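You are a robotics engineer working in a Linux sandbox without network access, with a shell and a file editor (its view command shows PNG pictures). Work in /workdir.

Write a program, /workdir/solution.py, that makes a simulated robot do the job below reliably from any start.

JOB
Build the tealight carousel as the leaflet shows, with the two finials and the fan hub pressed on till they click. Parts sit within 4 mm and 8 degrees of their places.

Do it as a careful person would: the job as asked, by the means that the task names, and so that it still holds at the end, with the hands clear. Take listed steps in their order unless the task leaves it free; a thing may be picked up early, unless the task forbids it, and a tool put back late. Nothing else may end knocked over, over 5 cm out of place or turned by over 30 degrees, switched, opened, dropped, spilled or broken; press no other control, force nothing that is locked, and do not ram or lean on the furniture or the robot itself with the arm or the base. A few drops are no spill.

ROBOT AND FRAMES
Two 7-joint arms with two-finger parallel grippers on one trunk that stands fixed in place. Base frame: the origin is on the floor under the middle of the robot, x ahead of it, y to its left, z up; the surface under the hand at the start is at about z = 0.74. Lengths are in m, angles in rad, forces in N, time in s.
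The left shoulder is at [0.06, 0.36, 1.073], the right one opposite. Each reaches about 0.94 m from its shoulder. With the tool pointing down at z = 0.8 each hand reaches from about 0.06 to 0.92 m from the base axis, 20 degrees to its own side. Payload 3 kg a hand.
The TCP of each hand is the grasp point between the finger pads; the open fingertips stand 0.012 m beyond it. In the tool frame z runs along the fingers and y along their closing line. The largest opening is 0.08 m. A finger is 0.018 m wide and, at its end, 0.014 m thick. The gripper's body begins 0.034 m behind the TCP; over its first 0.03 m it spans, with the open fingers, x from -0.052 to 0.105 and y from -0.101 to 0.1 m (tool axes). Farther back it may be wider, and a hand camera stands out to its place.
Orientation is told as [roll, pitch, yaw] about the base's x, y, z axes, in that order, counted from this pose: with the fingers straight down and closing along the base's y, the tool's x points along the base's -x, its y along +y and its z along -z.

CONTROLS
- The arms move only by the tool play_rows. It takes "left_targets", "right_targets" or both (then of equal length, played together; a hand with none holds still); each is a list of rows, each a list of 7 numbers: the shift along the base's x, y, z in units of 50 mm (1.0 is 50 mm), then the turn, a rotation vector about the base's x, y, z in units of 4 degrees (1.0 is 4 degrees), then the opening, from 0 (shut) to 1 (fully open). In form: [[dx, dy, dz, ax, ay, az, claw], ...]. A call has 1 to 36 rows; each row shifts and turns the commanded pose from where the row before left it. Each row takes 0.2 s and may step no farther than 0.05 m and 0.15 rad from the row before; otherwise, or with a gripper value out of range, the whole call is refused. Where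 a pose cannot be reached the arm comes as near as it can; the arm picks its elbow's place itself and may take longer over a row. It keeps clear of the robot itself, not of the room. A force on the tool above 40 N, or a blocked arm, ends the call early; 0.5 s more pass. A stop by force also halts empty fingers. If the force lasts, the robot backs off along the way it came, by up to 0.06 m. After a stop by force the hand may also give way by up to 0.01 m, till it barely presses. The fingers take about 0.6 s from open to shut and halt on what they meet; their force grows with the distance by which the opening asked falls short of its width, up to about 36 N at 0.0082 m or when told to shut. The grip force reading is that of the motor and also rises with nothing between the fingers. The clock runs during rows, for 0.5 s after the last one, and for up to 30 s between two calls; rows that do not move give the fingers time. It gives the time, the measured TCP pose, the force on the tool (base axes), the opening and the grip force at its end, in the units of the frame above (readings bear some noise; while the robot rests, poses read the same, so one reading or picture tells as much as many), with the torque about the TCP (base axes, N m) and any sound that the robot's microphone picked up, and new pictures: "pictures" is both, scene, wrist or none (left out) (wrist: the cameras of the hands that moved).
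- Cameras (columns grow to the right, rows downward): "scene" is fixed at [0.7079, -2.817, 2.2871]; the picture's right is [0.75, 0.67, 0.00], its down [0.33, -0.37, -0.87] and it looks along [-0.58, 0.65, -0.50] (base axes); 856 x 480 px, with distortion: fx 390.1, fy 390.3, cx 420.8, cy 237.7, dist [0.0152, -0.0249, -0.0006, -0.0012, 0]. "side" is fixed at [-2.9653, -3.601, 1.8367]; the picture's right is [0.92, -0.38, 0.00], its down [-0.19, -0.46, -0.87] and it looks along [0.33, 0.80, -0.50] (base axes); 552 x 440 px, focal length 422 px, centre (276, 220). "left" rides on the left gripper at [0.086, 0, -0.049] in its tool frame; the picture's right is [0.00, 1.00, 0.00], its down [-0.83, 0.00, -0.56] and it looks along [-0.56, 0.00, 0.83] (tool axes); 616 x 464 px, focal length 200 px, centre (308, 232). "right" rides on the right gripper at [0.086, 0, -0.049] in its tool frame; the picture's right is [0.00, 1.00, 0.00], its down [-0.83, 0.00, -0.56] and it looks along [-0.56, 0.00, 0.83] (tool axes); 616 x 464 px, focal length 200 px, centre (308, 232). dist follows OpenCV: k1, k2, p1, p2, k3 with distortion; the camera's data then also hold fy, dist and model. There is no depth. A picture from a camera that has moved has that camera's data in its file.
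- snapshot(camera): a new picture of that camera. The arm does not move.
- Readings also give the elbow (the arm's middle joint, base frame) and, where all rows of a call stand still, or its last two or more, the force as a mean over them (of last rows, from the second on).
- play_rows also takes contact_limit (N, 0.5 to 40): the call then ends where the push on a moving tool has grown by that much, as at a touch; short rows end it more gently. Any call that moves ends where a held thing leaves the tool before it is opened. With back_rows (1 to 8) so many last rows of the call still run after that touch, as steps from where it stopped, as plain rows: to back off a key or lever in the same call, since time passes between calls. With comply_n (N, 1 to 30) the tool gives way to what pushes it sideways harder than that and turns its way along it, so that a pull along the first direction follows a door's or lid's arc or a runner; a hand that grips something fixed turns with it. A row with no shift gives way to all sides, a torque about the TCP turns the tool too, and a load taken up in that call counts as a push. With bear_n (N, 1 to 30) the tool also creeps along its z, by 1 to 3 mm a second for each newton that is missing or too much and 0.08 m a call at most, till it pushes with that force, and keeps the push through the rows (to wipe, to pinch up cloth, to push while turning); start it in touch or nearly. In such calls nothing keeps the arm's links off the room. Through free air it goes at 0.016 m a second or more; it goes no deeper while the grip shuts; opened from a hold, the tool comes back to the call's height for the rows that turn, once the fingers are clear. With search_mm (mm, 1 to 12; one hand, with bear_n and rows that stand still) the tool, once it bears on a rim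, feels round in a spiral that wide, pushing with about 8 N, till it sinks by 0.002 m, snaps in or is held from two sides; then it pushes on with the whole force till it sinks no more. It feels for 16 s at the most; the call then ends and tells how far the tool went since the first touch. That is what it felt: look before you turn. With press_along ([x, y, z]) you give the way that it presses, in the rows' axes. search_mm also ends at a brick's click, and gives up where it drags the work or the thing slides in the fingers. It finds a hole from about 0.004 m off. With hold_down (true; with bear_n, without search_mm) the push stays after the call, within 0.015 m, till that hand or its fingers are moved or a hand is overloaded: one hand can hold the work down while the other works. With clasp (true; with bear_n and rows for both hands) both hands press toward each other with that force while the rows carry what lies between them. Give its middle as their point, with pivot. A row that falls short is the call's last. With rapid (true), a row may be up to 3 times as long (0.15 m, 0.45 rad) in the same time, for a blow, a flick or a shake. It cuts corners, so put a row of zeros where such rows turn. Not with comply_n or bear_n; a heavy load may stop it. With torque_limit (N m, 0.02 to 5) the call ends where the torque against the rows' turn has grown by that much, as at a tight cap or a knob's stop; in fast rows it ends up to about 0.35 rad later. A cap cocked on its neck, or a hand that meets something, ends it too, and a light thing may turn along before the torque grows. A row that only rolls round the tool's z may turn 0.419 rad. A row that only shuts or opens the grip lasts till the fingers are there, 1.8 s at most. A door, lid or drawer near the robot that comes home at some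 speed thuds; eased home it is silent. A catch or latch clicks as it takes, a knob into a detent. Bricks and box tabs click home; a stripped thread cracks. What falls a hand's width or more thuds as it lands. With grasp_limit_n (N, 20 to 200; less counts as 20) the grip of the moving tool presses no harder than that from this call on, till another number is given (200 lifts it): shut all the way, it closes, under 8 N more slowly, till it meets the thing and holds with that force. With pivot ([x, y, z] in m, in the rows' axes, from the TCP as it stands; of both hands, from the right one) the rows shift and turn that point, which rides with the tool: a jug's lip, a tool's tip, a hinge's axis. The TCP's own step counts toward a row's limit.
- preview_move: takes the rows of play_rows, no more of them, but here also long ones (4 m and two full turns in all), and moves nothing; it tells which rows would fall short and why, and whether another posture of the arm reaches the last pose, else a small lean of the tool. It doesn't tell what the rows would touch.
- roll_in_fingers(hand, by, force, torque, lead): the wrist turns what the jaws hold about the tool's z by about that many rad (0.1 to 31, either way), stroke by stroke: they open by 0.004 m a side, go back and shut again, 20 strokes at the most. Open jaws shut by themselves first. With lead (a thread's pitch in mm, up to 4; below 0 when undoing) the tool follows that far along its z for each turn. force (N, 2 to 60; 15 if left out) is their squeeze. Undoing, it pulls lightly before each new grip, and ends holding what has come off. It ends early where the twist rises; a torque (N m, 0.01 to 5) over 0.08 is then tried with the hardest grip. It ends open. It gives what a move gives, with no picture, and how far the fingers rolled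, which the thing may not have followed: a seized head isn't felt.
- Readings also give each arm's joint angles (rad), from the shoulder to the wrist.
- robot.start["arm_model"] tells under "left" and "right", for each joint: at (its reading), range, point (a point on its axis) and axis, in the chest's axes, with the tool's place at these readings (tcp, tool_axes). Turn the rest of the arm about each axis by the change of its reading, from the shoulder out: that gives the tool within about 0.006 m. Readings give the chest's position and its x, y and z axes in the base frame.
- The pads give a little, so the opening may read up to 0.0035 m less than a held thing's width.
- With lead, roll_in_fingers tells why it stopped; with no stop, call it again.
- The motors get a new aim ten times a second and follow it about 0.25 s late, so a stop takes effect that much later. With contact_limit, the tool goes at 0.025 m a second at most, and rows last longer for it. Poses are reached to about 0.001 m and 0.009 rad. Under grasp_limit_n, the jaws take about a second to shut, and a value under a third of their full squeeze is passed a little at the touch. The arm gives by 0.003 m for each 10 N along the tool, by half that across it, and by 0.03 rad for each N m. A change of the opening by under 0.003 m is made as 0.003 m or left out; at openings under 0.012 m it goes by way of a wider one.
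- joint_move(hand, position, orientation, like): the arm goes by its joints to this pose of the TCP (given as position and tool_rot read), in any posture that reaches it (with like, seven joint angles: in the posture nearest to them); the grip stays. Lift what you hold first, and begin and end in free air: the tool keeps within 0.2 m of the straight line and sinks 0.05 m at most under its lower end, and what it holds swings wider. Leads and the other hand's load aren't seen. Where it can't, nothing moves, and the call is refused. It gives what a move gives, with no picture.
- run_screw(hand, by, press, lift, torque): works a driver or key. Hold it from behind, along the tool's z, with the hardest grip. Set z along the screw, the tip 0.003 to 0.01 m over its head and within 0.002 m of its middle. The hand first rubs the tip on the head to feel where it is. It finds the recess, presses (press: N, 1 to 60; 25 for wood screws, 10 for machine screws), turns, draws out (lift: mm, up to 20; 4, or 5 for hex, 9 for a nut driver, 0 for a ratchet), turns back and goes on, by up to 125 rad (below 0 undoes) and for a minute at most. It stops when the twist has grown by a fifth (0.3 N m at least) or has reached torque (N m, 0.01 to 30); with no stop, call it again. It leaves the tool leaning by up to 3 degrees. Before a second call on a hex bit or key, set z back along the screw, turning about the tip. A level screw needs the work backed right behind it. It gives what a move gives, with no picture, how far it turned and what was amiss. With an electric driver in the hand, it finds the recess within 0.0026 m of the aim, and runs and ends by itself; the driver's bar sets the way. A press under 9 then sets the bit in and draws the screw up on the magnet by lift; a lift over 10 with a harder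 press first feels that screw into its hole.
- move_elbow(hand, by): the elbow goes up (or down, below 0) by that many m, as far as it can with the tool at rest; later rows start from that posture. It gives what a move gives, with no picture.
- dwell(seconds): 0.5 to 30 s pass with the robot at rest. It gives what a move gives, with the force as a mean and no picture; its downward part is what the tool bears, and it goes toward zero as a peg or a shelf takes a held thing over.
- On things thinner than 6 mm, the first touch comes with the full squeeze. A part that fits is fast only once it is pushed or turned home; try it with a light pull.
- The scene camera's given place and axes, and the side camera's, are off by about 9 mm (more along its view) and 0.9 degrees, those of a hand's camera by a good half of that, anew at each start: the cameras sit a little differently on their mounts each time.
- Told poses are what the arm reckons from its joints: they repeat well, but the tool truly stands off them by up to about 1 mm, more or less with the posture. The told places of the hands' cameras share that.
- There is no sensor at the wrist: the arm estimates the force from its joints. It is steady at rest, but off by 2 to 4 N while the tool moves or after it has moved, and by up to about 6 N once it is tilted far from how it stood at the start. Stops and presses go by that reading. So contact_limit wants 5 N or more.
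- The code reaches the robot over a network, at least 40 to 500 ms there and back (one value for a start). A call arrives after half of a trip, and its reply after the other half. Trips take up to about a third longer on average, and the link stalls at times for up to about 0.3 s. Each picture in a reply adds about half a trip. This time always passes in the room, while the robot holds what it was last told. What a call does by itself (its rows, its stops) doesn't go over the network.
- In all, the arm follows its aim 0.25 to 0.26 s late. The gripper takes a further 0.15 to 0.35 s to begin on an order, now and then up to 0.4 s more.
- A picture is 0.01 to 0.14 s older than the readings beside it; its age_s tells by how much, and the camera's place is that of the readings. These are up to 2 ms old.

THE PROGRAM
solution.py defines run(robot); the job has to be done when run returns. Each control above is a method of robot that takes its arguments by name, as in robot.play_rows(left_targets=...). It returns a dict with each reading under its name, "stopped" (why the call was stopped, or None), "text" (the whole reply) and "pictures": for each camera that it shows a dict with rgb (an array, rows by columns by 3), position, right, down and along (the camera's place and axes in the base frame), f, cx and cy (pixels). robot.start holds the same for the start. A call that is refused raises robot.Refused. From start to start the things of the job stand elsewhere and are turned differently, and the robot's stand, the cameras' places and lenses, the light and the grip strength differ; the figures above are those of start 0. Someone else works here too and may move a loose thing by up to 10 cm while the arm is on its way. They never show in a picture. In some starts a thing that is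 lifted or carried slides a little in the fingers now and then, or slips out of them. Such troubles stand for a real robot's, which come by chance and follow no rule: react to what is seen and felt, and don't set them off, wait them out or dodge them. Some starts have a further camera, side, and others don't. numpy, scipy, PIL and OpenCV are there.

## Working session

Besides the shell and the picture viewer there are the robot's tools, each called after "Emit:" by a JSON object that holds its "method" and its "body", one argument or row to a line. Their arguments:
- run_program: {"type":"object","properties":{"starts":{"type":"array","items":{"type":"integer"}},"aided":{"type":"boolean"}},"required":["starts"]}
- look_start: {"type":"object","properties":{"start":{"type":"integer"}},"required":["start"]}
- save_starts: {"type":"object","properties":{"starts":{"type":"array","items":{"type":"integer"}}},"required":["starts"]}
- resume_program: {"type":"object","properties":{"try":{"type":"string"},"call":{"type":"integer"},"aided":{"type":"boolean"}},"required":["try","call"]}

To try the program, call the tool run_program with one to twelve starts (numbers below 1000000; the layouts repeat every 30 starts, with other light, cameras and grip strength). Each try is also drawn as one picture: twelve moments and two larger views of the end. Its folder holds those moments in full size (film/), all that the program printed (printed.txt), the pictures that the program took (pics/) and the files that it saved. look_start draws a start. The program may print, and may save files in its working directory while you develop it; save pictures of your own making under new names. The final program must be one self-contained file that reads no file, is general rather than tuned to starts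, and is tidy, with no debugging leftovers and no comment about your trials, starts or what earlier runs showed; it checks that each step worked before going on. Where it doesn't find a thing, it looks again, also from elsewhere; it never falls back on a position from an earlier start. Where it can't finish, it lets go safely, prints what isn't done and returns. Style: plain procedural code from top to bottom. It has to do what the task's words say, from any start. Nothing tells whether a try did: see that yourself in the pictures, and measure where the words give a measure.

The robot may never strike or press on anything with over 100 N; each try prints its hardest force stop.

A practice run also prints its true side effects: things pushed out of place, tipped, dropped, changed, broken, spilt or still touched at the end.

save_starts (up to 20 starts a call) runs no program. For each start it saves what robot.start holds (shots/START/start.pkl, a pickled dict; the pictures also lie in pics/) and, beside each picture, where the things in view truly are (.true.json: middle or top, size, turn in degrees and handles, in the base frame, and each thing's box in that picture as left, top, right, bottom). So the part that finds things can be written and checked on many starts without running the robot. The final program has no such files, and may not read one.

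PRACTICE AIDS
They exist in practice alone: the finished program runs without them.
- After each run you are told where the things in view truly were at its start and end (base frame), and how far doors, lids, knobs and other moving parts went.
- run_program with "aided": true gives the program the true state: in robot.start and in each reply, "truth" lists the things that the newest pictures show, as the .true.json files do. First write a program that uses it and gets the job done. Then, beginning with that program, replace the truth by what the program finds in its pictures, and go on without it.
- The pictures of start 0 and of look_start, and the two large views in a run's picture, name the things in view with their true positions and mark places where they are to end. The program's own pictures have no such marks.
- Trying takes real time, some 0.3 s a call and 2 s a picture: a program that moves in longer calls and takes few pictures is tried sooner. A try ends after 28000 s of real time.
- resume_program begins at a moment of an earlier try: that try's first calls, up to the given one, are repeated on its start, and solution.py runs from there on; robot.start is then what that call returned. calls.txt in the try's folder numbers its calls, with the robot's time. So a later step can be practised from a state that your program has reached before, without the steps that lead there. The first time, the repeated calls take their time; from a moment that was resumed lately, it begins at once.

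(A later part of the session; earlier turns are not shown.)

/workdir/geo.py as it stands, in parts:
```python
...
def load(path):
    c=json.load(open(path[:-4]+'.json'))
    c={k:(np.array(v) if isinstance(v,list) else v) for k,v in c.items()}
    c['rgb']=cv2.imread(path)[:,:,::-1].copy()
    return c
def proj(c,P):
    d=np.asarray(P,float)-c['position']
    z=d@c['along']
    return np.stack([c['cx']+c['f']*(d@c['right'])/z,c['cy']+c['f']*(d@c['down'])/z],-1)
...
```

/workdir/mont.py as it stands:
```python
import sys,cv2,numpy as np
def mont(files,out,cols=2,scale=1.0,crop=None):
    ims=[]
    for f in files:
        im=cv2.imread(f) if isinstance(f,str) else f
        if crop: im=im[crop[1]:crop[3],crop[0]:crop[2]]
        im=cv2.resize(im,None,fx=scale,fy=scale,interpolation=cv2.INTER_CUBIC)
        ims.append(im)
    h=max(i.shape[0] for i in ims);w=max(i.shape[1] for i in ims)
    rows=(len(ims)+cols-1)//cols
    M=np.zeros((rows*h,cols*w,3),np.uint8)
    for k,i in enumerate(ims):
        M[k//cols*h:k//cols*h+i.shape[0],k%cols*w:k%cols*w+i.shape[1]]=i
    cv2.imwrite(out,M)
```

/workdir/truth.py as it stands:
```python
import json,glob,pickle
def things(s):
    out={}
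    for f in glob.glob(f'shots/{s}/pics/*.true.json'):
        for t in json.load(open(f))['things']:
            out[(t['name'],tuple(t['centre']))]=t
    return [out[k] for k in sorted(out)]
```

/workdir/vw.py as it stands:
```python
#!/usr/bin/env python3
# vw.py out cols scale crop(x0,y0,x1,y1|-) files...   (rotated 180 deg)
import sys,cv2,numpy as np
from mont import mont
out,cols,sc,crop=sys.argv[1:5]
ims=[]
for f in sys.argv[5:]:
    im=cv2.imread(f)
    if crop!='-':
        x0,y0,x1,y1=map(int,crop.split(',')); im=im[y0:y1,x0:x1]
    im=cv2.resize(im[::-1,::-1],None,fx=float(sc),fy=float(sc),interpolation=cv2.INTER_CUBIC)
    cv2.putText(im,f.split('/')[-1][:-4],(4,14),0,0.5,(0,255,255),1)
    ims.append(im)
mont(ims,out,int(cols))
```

Emit:
{"method": "run_program", "body": {
  "starts": [1,5,16,22,11,10],
  "aided": true
}}

```text
start 1: the program ran to its end; ended at 75 s after 22 calls; force stops 0; side effects: none; picture: runs/007_start1/film.png
truly, at the start (base frame, m): carousel base middle [0.694, 0.152, 0.75], turned -89.0 degrees; carousel turntable middle [0.72, -0.165, 0.817], turned -90.0 degrees; green wooden tree middle [0.603, -0.1, 0.778], turned -90.0 degrees; green wooden tree middle [0.603, -0.153, 0.778], turned -90.0 degrees; green wooden tree middle [0.553, -0.267, 0.768], turned -49.0 degrees; turned pillar middle [0.75, -0.007, 0.808], turned -90.0 degrees; turned pillar middle [0.75, -0.063, 0.808], turned -90.0 degrees; cross beam middle [0.638, 0.383, 0.772], turned 0.0 degrees; fan vane middle [0.518, 0.479, 0.775], turned 90.0 degrees; fan vane middle [0.566, 0.479, 0.775], turned 90.0 degrees; fan vane middle [0.614, 0.479, 0.775], turned 90.0 degrees; fan vane middle [0.662, 0.479, 0.775], turned 90.0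 degrees; fan vane middle [0.71, 0.479, 0.775], turned 90.0 degrees; fan vane middle [0.758, 0.479, 0.775], turned 90.0 degrees; cream tealight middle [0.495, 0.353, 0.766], turned -175.0 degrees; cream tealight middle [0.607, 0.275, 0.759], turned 0.0 degrees
truly, at the end (base frame, m): carousel base middle [0.694, 0.152, 0.75], turned -89.0 degrees; carousel turntable middle [0.72, -0.165, 0.817], turned -90.0 degrees; green wooden tree middle [0.603, -0.1, 0.778], turned -90.0 degrees; green wooden tree middle [0.603, -0.153, 0.778], turned -90.0 degrees; green wooden tree middle [0.553, -0.267, 0.768], turned -49.0 degrees; turned pillar middle [0.75, -0.007, 0.808], turned -90.0 degrees; turned pillar middle [0.75, -0.063, 0.808], turned -90.0 degrees; cross beam middle [0.638, 0.383, 0.772], turned 0.0 degrees; fan vane middle [0.518, 0.479, 0.775], turned 90.0 degrees; fan vane middle [0.566, 0.479, 0.775], turned 90.0 degrees; fan vane middle [0.614, 0.479, 0.775], turned 90.0 degrees; fan vane middle [0.662, 0.479, 0.775], turned 90.0 degrees; fan vane middle [0.71, 0.479, 0.775], turned 90.0 degrees; fan vane middle [0.758, 0.479, 0.775], turned 90.0 degrees; cream tealight middle [0.495, 0.353, 0.766], turned -175.0 degrees; cream tealight middle [0.607, 0.275, 0.759], turned 0.0 degrees

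start 5: the program ran to its end; ended at 70 s after 22 calls; force stops 0; side effects: none; picture: runs/007_start5/film.png
truly, at the start (base frame, m): carousel base middle [0.527, 0.151, 0.75], turned -85.0 degrees; carousel turntable middle [0.579, -0.17, 0.817], turned -91.0 degrees; green wooden tree middle [0.464, -0.103, 0.778], turned -91.0 degrees; green wooden tree middle [0.548, -0.275, 0.768], turned -88.0 degrees; green wooden tree middle [0.461, -0.209, 0.778], turned -91.0 degrees; turned pillar middle [0.612, -0.013, 0.808], turned -91.0 degrees; turned pillar middle [0.611, -0.069, 0.808], turned -91.0 degrees; cross beam middle [0.488, 0.383, 0.772], turned 0.0 degrees; fan vane middle [0.368, 0.479, 0.775], turned 90.0 degrees; fan vane middle [0.416, 0.479, 0.775], turned 90.0 degrees; fan vane middle [0.464, 0.479, 0.775], turned 90.0 degrees; fan vane middle [0.512, 0.479, 0.775], turned 90.0 degrees; fan vane middle [0.56, 0.479, 0.775], turned 90.0 degrees; fan vane middle [0.608, 0.479, 0.775], turned 90.0 degrees; cream tealight middle [0.32, 0.326, 0.759], turned -88.0 degrees; cream tealight middle [0.453, 0.322, 0.766], turned -90.0 degrees
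truly, at the end (base frame, m): carousel base middle [0.527, 0.151, 0.75], turned -85.0 degrees; carousel turntable middle [0.579, -0.17, 0.817], turned -91.0 degrees; green wooden tree middle [0.464, -0.103, 0.778], turned -91.0 degrees; green wooden tree middle [0.548, -0.275, 0.768], turned -88.0 degrees; green wooden tree middle [0.461, -0.209, 0.778], turned -91.0 degrees; turned pillar middle [0.612, -0.013, 0.808], turned -91.0 degrees; turned pillar middle [0.611, -0.069, 0.808], turned -91.0 degrees; cross beam middle [0.488, 0.383, 0.772], turned 0.0 degrees; fan vane middle [0.368, 0.479, 0.775], turned 90.0 degrees; fan vane middle [0.416, 0.479, 0.775], turned 90.0 degrees; fan vane middle [0.464, 0.479, 0.775], turned 90.0 degrees; fan vane middle [0.512, 0.479, 0.775], turned 90.0 degrees; fan vane middle [0.56, 0.479, 0.775], turned 90.0 degrees; fan vane middle [0.608, 0.479, 0.775], turned 90.0 degrees; cream tealight middle [0.32, 0.326, 0.759], turned -88.0 degrees; cream tealight middle [0.453, 0.322, 0.766], turned -90.0 degrees

start 16: the program ran to its end; ended at 79 s after 22 calls; force stops 0; side effects: none; picture: runs/007_start16/film.png
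truly, at the start (base frame, m): carousel base middle [0.581, 0.009, 0.75], turned -89.0 degrees; carousel turntable middle [0.62, -0.315, 0.817], turned -90.0 degrees; green wooden tree middle [0.503, -0.25, 0.778], turned -90.0 degrees; green wooden tree middle [0.576, -0.425, 0.768], turned -148.0 degrees; green wooden tree middle [0.503, -0.356, 0.778], turned -90.0 degrees; turned pillar middle [0.65, -0.157, 0.808], turned -90.0 degrees; turned pillar middle [0.65, -0.213, 0.808], turned -90.0 degrees; cross beam middle [0.538, 0.233, 0.772], turned 0.0 degrees; fan vane middle [0.418, 0.329, 0.775], turned 90.0 degrees; fan vane middle [0.466, 0.329, 0.775], turned 90.0 degrees; fan vane middle [0.514, 0.329, 0.775], turned 90.0 degrees; fan vane middle [0.562, 0.329, 0.775], turned 90.0 degrees; fan vane middle [0.61, 0.329, 0.775], turned 90.0 degrees; fan vane middle [0.658, 0.329, 0.775], turned 90.0 degrees; cream tealight middle [0.401, 0.153, 0.766], turned 19.0 degrees; cream tealight middle [0.497, 0.154, 0.766], turned -143.0 degrees
truly, at the end (base frame, m): carousel base middle [0.581, 0.009, 0.75], turned -89.0 degrees; carousel turntable middle [0.62, -0.315, 0.817], turned -90.0 degrees; green wooden tree middle [0.503, -0.25, 0.778], turned -90.0 degrees; green wooden tree middle [0.576, -0.425, 0.768], turned -148.0 degrees; green wooden tree middle [0.503, -0.356, 0.778], turned -90.0 degrees; turned pillar middle [0.65, -0.157, 0.808], turned -90.0 degrees; turned pillar middle [0.65, -0.213, 0.808], turned -90.0 degrees; cross beam middle [0.538, 0.233, 0.772], turned 0.0 degrees; fan vane middle [0.418, 0.329, 0.775], turned 90.0 degrees; fan vane middle [0.466, 0.329, 0.775], turned 90.0 degrees; fan vane middle [0.514, 0.329, 0.775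], turned 90.0 degrees; fan vane middle [0.562, 0.329, 0.775], turned 90.0 degrees; fan vane middle [0.61, 0.329, 0.775], turned 90.0 degrees; fan vane middle [0.658, 0.329, 0.775], turned 90.0 degrees; cream tealight middle [0.401, 0.153, 0.766], turned 19.0 degrees; cream tealight middle [0.497, 0.154, 0.766], turned -143.0 degrees

start 22: the program ran to its end; ended at 82 s after 22 calls; force stops 0; side effects: none; picture: runs/007_start22/film.png
truly, at the start (base frame, m): carousel base middle [0.595, 0.171, 0.75], turned -88.0 degrees; carousel turntable middle [0.67, -0.165, 0.817], turned -90.0 degrees; green wooden tree middle [0.579, -0.28, 0.768], turned -139.0 degrees; green wooden tree middle [0.553, -0.153, 0.778], turned -90.0 degrees; green wooden tree middle [0.531, -0.276, 0.768], turned -162.0 degrees; turned pillar middle [0.7, -0.007, 0.808], turned -90.0 degrees; turned pillar middle [0.7, -0.063, 0.808], turned -90.0 degrees; cross beam middle [0.585, 0.408, 0.772], turned -7.0 degrees; fan vane middle [0.478, 0.519, 0.775], turned 83.0 degrees; fan vane middle [0.525, 0.512, 0.775], turned 83.0 degrees; fan vane middle [0.573, 0.506, 0.775], turned 83.0 degrees; fan vane middle [0.621, 0.5, 0.775], turned 83.0 degrees; fan vane middle [0.668, 0.494, 0.775], turned 83.0 degrees; fan vane middle [0.716, 0.488, 0.775], turned 83.0 degrees; cream tealight middle [0.473, 0.361, 0.766], turned -97.0 degrees; cream tealight middle [0.542, 0.352, 0.766], turned -97.0 degrees
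truly, at the end (base frame, m): carousel base middle [0.595, 0.171, 0.75], turned -88.0 degrees; carousel turntable middle [0.67, -0.165, 0.817], turned -90.0 degrees; green wooden tree middle [0.579, -0.28, 0.768], turned -139.0 degrees; green wooden tree middle [0.553, -0.153, 0.778], turned -90.0 degrees; green wooden tree middle [0.531, -0.276, 0.768], turned -162.0 degrees; turned pillar middle [0.7, -0.007, 0.808], turned -90.0 degrees; turned pillar middle [0.7, -0.063, 0.808], turned -90.0 degrees; cross beam middle [0.585, 0.408, 0.772], turned -7.0 degrees; fan vane middle [0.478, 0.519, 0.775], turned 83.0 degrees; fan vane middle [0.525, 0.512, 0.775], turned 83.0 degrees; fan vane middle [0.573, 0.506, 0.775], turned 83.0 degrees; fan vane middle [0.621, 0.5, 0.775], turned 83.0 degrees; fan vane middle [0.668, 0.494, 0.775], turned 83.0 degrees; fan vane middle [0.716, 0.488, 0.775], turned 83.0 degrees; cream tealight middle [0.473, 0.361, 0.766], turned -97.0 degrees; cream tealight middle [0.542, 0.352, 0.766], turned -97.0 degrees

start 11: the program ran to its end; ended at 76 s after 22 calls; force stops 0; side effects: none; picture: runs/007_start11/film.png
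truly, at the start (base frame, m): carousel base middle [0.665, 0.087, 0.75], turned -90.0 degrees; carousel turntable middle [0.73, -0.229, 0.817], turned -91.0 degrees; green wooden tree middle [0.614, -0.163, 0.778], turned -91.0 degrees; green wooden tree middle [0.613, -0.216, 0.778], turned -91.0 degrees; green wooden tree middle [0.613, -0.269, 0.778], turned -91.0 degrees; turned pillar middle [0.762, -0.071, 0.808], turned -91.0 degrees; turned pillar middle [0.762, -0.127, 0.808], turned -91.0 degrees; cross beam middle [0.647, 0.342, 0.772], turned 3.0 degrees; fan vane middle [0.521, 0.431, 0.775], turned 93.0 degrees; fan vane middle [0.569, 0.434, 0.775], turned 93.0 degrees; fan vane middle [0.617, 0.437, 0.775], turned 93.0 degrees; fan vane middle [0.665, 0.439, 0.775], turned 93.0 degrees; fan vane middle [0.713, 0.442, 0.775], turned 93.0 degrees; fan vane middle [0.761, 0.445, 0.775], turned 93.0 degrees; cream tealight middle [0.504, 0.234, 0.758], turned 103.0 degrees; cream tealight middle [0.626, 0.259, 0.766], turned -71.0 degrees
truly, at the end (base frame, m): carousel base middle [0.665, 0.087, 0.75], turned -90.0 degrees; carousel turntable middle [0.73, -0.229, 0.817], turned -91.0 degrees; green wooden tree middle [0.614, -0.163, 0.778], turned -91.0 degrees; green wooden tree middle [0.613, -0.216, 0.778], turned -91.0 degrees; green wooden tree middle [0.613, -0.269, 0.778], turned -91.0 degrees; turned pillar middle [0.762, -0.071, 0.808], turned -91.0 degrees; turned pillar middle [0.762, -0.127, 0.808], turned -91.0 degrees; cross beam middle [0.647, 0.342, 0.772], turned 3.0 degrees; fan vane middle [0.521, 0.431, 0.775], turned 93.0 degrees; fan vane middle [0.569, 0.434, 0.775], turned 93.0 degrees; fan vane middle [0.617, 0.437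, 0.775], turned 93.0 degrees; fan vane middle [0.665, 0.439, 0.775], turned 93.0 degrees; fan vane middle [0.713, 0.442, 0.775], turned 93.0 degrees; fan vane middle [0.761, 0.445, 0.775], turned 93.0 degrees; cream tealight middle [0.504, 0.234, 0.758], turned 103.0 degrees; cream tealight middle [0.626, 0.259, 0.766], turned -71.0 degrees

start 10: the program ran to its end; ended at 75 s after 22 calls; force stops 0; side effects: none; picture: runs/007_start10/film.png
truly, at the start (base frame, m): carousel base middle [0.428, 0.109, 0.75], turned -81.0 degrees; carousel turntable middle [0.52, -0.215, 0.817], turned -90.0 degrees; green wooden tree middle [0.339, -0.319, 0.768], turned 128.0 degrees; green wooden tree middle [0.403, -0.203, 0.778], turned -90.0 degrees; green wooden tree middle [0.403, -0.256, 0.778], turned -90.0 degrees; turned pillar middle [0.55, -0.057, 0.808], turned -90.0 degrees; turned pillar middle [0.55, -0.113, 0.808], turned -90.0 degrees; cross beam middle [0.437, 0.335, 0.772], turned 0.0 degrees; fan vane middle [0.316, 0.43, 0.775], turned 90.0 degrees; fan vane middle [0.364, 0.43, 0.775], turned 90.0 degrees; fan vane middle [0.412, 0.431, 0.775], turned 90.0 degrees; fan vane middle [0.46, 0.431, 0.775], turned 90.0 degrees; fan vane middle [0.508, 0.431, 0.775], turned 90.0 degrees; fan vane middle [0.556, 0.431, 0.775], turned 90.0 degrees; cream tealight middle [0.269, 0.342, 0.759], turned 93.0 degrees; cream tealight middle [0.402, 0.274, 0.766], turned -90.0 degrees
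truly, at the end (base frame, m): carousel base middle [0.428, 0.109, 0.75], turned -81.0 degrees; carousel turntable middle [0.52, -0.215, 0.817], turned -90.0 degrees; green wooden tree middle [0.339, -0.319, 0.768], turned 128.0 degrees; green wooden tree middle [0.403, -0.203, 0.778], turned -90.0 degrees; green wooden tree middle [0.403, -0.256, 0.778], turned -90.0 degrees; turned pillar middle [0.55, -0.057, 0.808], turned -90.0 degrees; turned pillar middle [0.55, -0.113, 0.808], turned -90.0 degrees; cross beam middle [0.437, 0.335, 0.772], turned 0.0 degrees; fan vane middle [0.316, 0.43, 0.775], turned 90.0 degrees; fan vane middle [0.364, 0.43, 0.775], turned 90.0 degrees; fan vane middle [0.412, 0.431, 0.775], turned 90.0 degrees; fan vane middle [0.46, 0.431, 0.775], turned 90.0 degrees; fan vane middle [0.508, 0.431, 0.775], turned 90.0 degrees; fan vane middle [0.556, 0.431, 0.775], turned 90.0 degrees; cream tealight middle [0.269, 0.342, 0.759], turned 93.0 degrees; cream tealight middle [0.402, 0.274, 0.766], turned -90.0 degrees
left [0.294 0.309 0.921] row 8 (row 8: the arm would meet the robot's body; short by 0.026 m and 0.052 rad)
```

```bash
cd /workdir; ls runs
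```

```text
003_start0
004_start0
005_start0
006_start0
007_start1
007_start10
007_start11
007_start16
007_start22
007_start5
```

```bash
cd /workdir; cat > ds.py <<'E'
import glob,pickle,cv2,numpy as np,os
def loadrun(d):
    log=pickle.load(open(d+'/log.pkl','rb'))
    files={h:sorted(glob.glob(f'{d}/pics/*_{h}.png'))[1:] for h in ('left','right')}
    out=[]
    for r in log:
        for h,c in r['pictures'].items():
            c['file']=files[h].pop(0); c['rgb']=cv2.imread(c['file'])[:,:,::-1].copy(); out.append((h,r))
    return out
E
F=""; for s in 5 16 22 11; do F="$F $(ls runs/007_start$s/pics/*left.png | tail -5 | sed -n '2p;4p;5p')"; done; ./vw.py v/a.png 3 0.85 - $F
```

```text
(no output)
```

View /workdir/v/a.png

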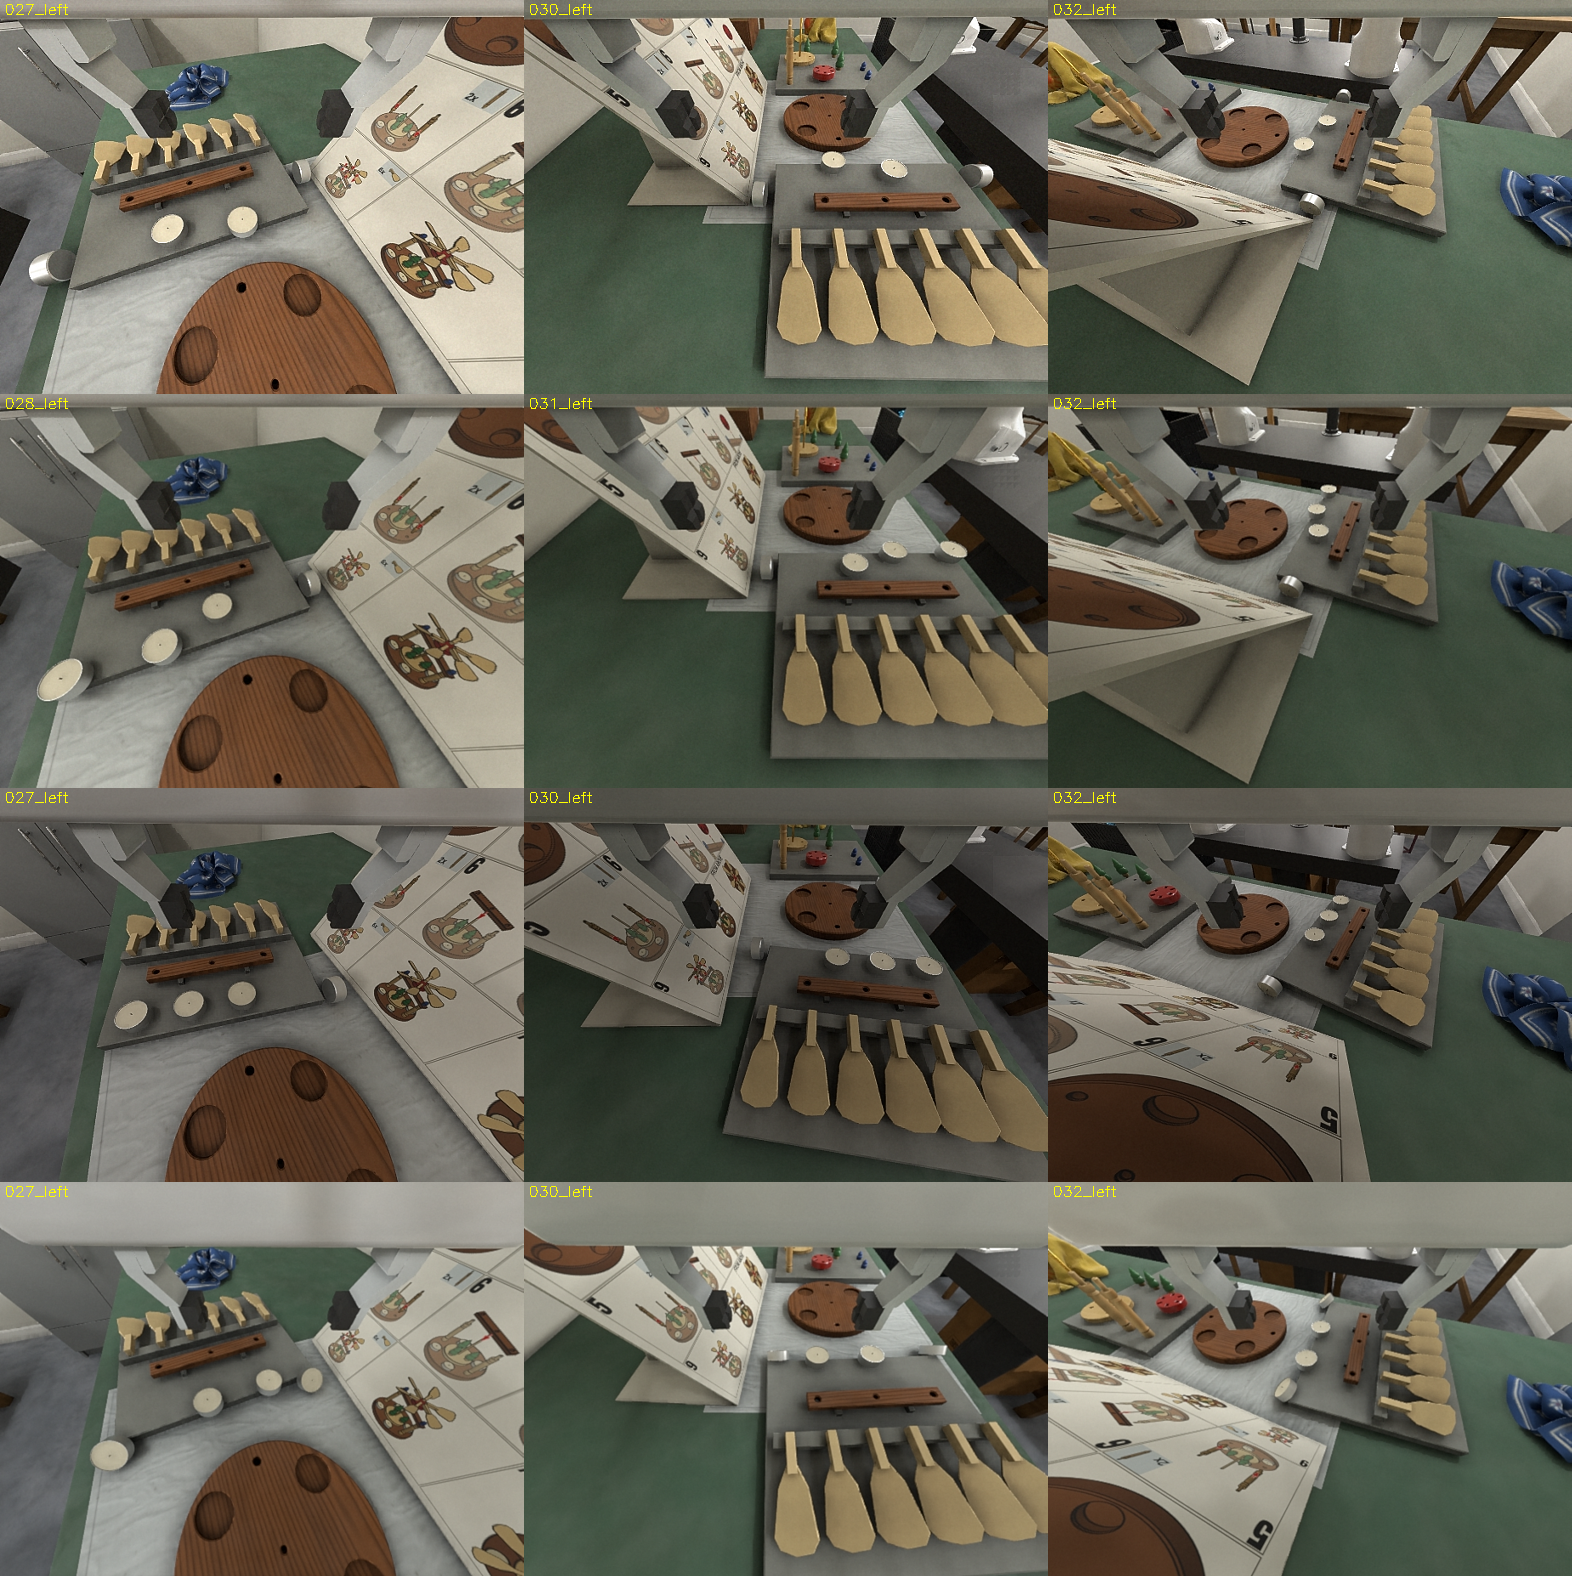

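```bash
cd /workdir; cat > cs.py <<'E'
from geo import *
from truth import *
import matplotlib
E
python3 -c "import matplotlib" 2>&1; cat > cs.py <<'E'
from geo import *
from truth import *
np.set_printoptions(precision=2,suppress=True,linewidth=170)
from collections import defaultdict
D=defaultdict(list)
def samp(c,P,r=1,pick=None):
    u=proj(c,P)
    if not(8<u[0]<608 and 8<u[1]<290): return None
    x,y=int(u[0]),int(u[1]); a=c['rgb'][y-r:y+r+1,x-r:x+r+1].reshape(-1,3).astype(float)
    if pick is not None:
        s=np.log(a+6)@np.array(pick); a=a[s>=np.quantile(s,0.8)]
    return np.median(a,0)
for s in range(30):
    T=things(s); g=lambda n:[np.array(t['centre']) for t in T if n in t['name'] and t['tilt']<5]
    b=g('base')[0]; tt=g('turntable')[0]; be=g('beam')[0]
    for h in ('left','right'):
        c=load(f'shots/{s}/pics/000_{h}.png')
        ring=[samp(c,b+[0.125*np.cos(a),0.115*np.sin(a),-0.01],2) for a in np.radians([0,20,-20,160,180,200])]
        ring=[x for x in ring if x is not None]
        if len(ring)<3: continue
        w=np.median(ring,0); D['white_abs'].append(np.r_[np.log(w[0]/w[1]),np.log(w[2]/w[1]),np.log(w[1]/150)])
        items=[('base',b+[0,0.03,0.01],4,None),('disc',tt+[-0.015,0.015,-0.045],2,None),('hub',tt+[-0.06,0.14,-0.037],2,None),('trayR',tt+[-0.13,0.15,-0.06],3,None),('table',tt+[0.0,-0.14,-0.077],3,None),('trayL',be+[0,0.035,-0.014],1,None),('beam',be+[0.04,0,0.006],4,[1,0,-1]),('leaflet',b+[0.3,0,0.1],4,[0,1,0])]
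        items+=[('tree',p,5,[-1,2,-1]) for p in g('tree')]+[('wax',p+[0,0,0.008],2,None) for p in g('tealight')]+[('vane',p+[0,0.02,0],3,[1,1,0]) for p in g('vane')]+[('pillar',p,5,[1,0,-1]) for p in g('pillar')]+[('finial',tt+[-0.195,0.13,-0.047],5,[-1,0,1]),('brass',tt+[0,0,0.02],5,[1,1,-2])]
        for n,P,r,pk in items:
            v=samp(c,P,r,pk)
            if v is None: continue
            v=np.log(v/w+0.04); D[n].append([v[0]-v[1],v[2]-v[1],np.log(np.exp(v).mean())])
for n,v in D.items():
    v=np.array(v); print(f'{n:10s}',len(v),'q05',np.quantile(v,0.05,0),'med',np.median(v,0),'q95',np.quantile(v,0.95,0))
E
python3 cs.py
```

```text
Traceback (most recent call last):
  File "<string>", line 1, in <module>
    import matplotlib
ModuleNotFoundError: No module named 'matplotlib'
white_abs  60 q05 [-0.02 -0.09 -0.24] med [ 0.01 -0.06 -0.01] q95 [ 0.04 -0.02  0.15]
base       60 q05 [ 0.41 -0.45 -0.79] med [ 0.43 -0.43 -0.65] q95 [ 0.45 -0.39 -0.53]
disc       46 q05 [ 0.16 -0.39 -0.21] med [ 0.17 -0.35  0.02] q95 [ 0.19 -0.33  0.11]
hub        53 q05 [ 0.86 -0.11 -0.66] med [ 1.03 -0.07 -0.55] q95 [ 1.27 -0.05 -0.43]
trayR      50 q05 [-0.01 -0.05 -0.29] med [ 0.01 -0.03 -0.22] q95 [ 0.02 -0.02 -0.12]
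trayL      49 q05 [-0.02 -0.42 -1.23] med [ 0.02 -0.05 -0.77] q95 [ 0.42 -0.01 -0.61]
beam       54 q05 [ 0.4  -0.51 -1.34] med [ 0.44 -0.42 -0.85] q95 [ 0.48 -0.38 -0.74]
tree       95 q05 [-0.74 -0.63 -1.14] med [-0.64 -0.56 -0.91] q95 [-0.5  -0.47 -0.72]
wax        64 q05 [ 0.04 -0.13  0.08] med [ 0.05 -0.11  0.19] q95 [ 0.06 -0.1   0.29]
vane       211 q05 [ 0.1  -0.31 -0.22] med [ 0.13 -0.28 -0.06] q95 [ 0.16 -0.18  0.19]
finial     30 q05 [-0.34 -0.02 -0.85] med [-0.22  0.44 -0.44] q95 [ 0.01  0.58 -0.19]
table      35 q05 [-0.22 -0.19 -0.83] med [-0.19 -0.16 -0.62] q95 [-0.17 -0.14 -0.53]
pillar     88 q05 [ 0.22 -0.49 -0.53] med [ 0.26 -0.44 -0.23] q95 [ 0.28 -0.39 -0.1 ]
brass      27 q05 [ 0.16 -1.4  -0.98] med [ 0.32 -0.9  -0.81] q95 [ 0.41 -0.44 -0.44]
leaflet    6 q05 [ 0.02 -0.05  0.24] med [ 0.03 -0.03  0.34] q95 [ 0.05 -0.02  0.53]
```

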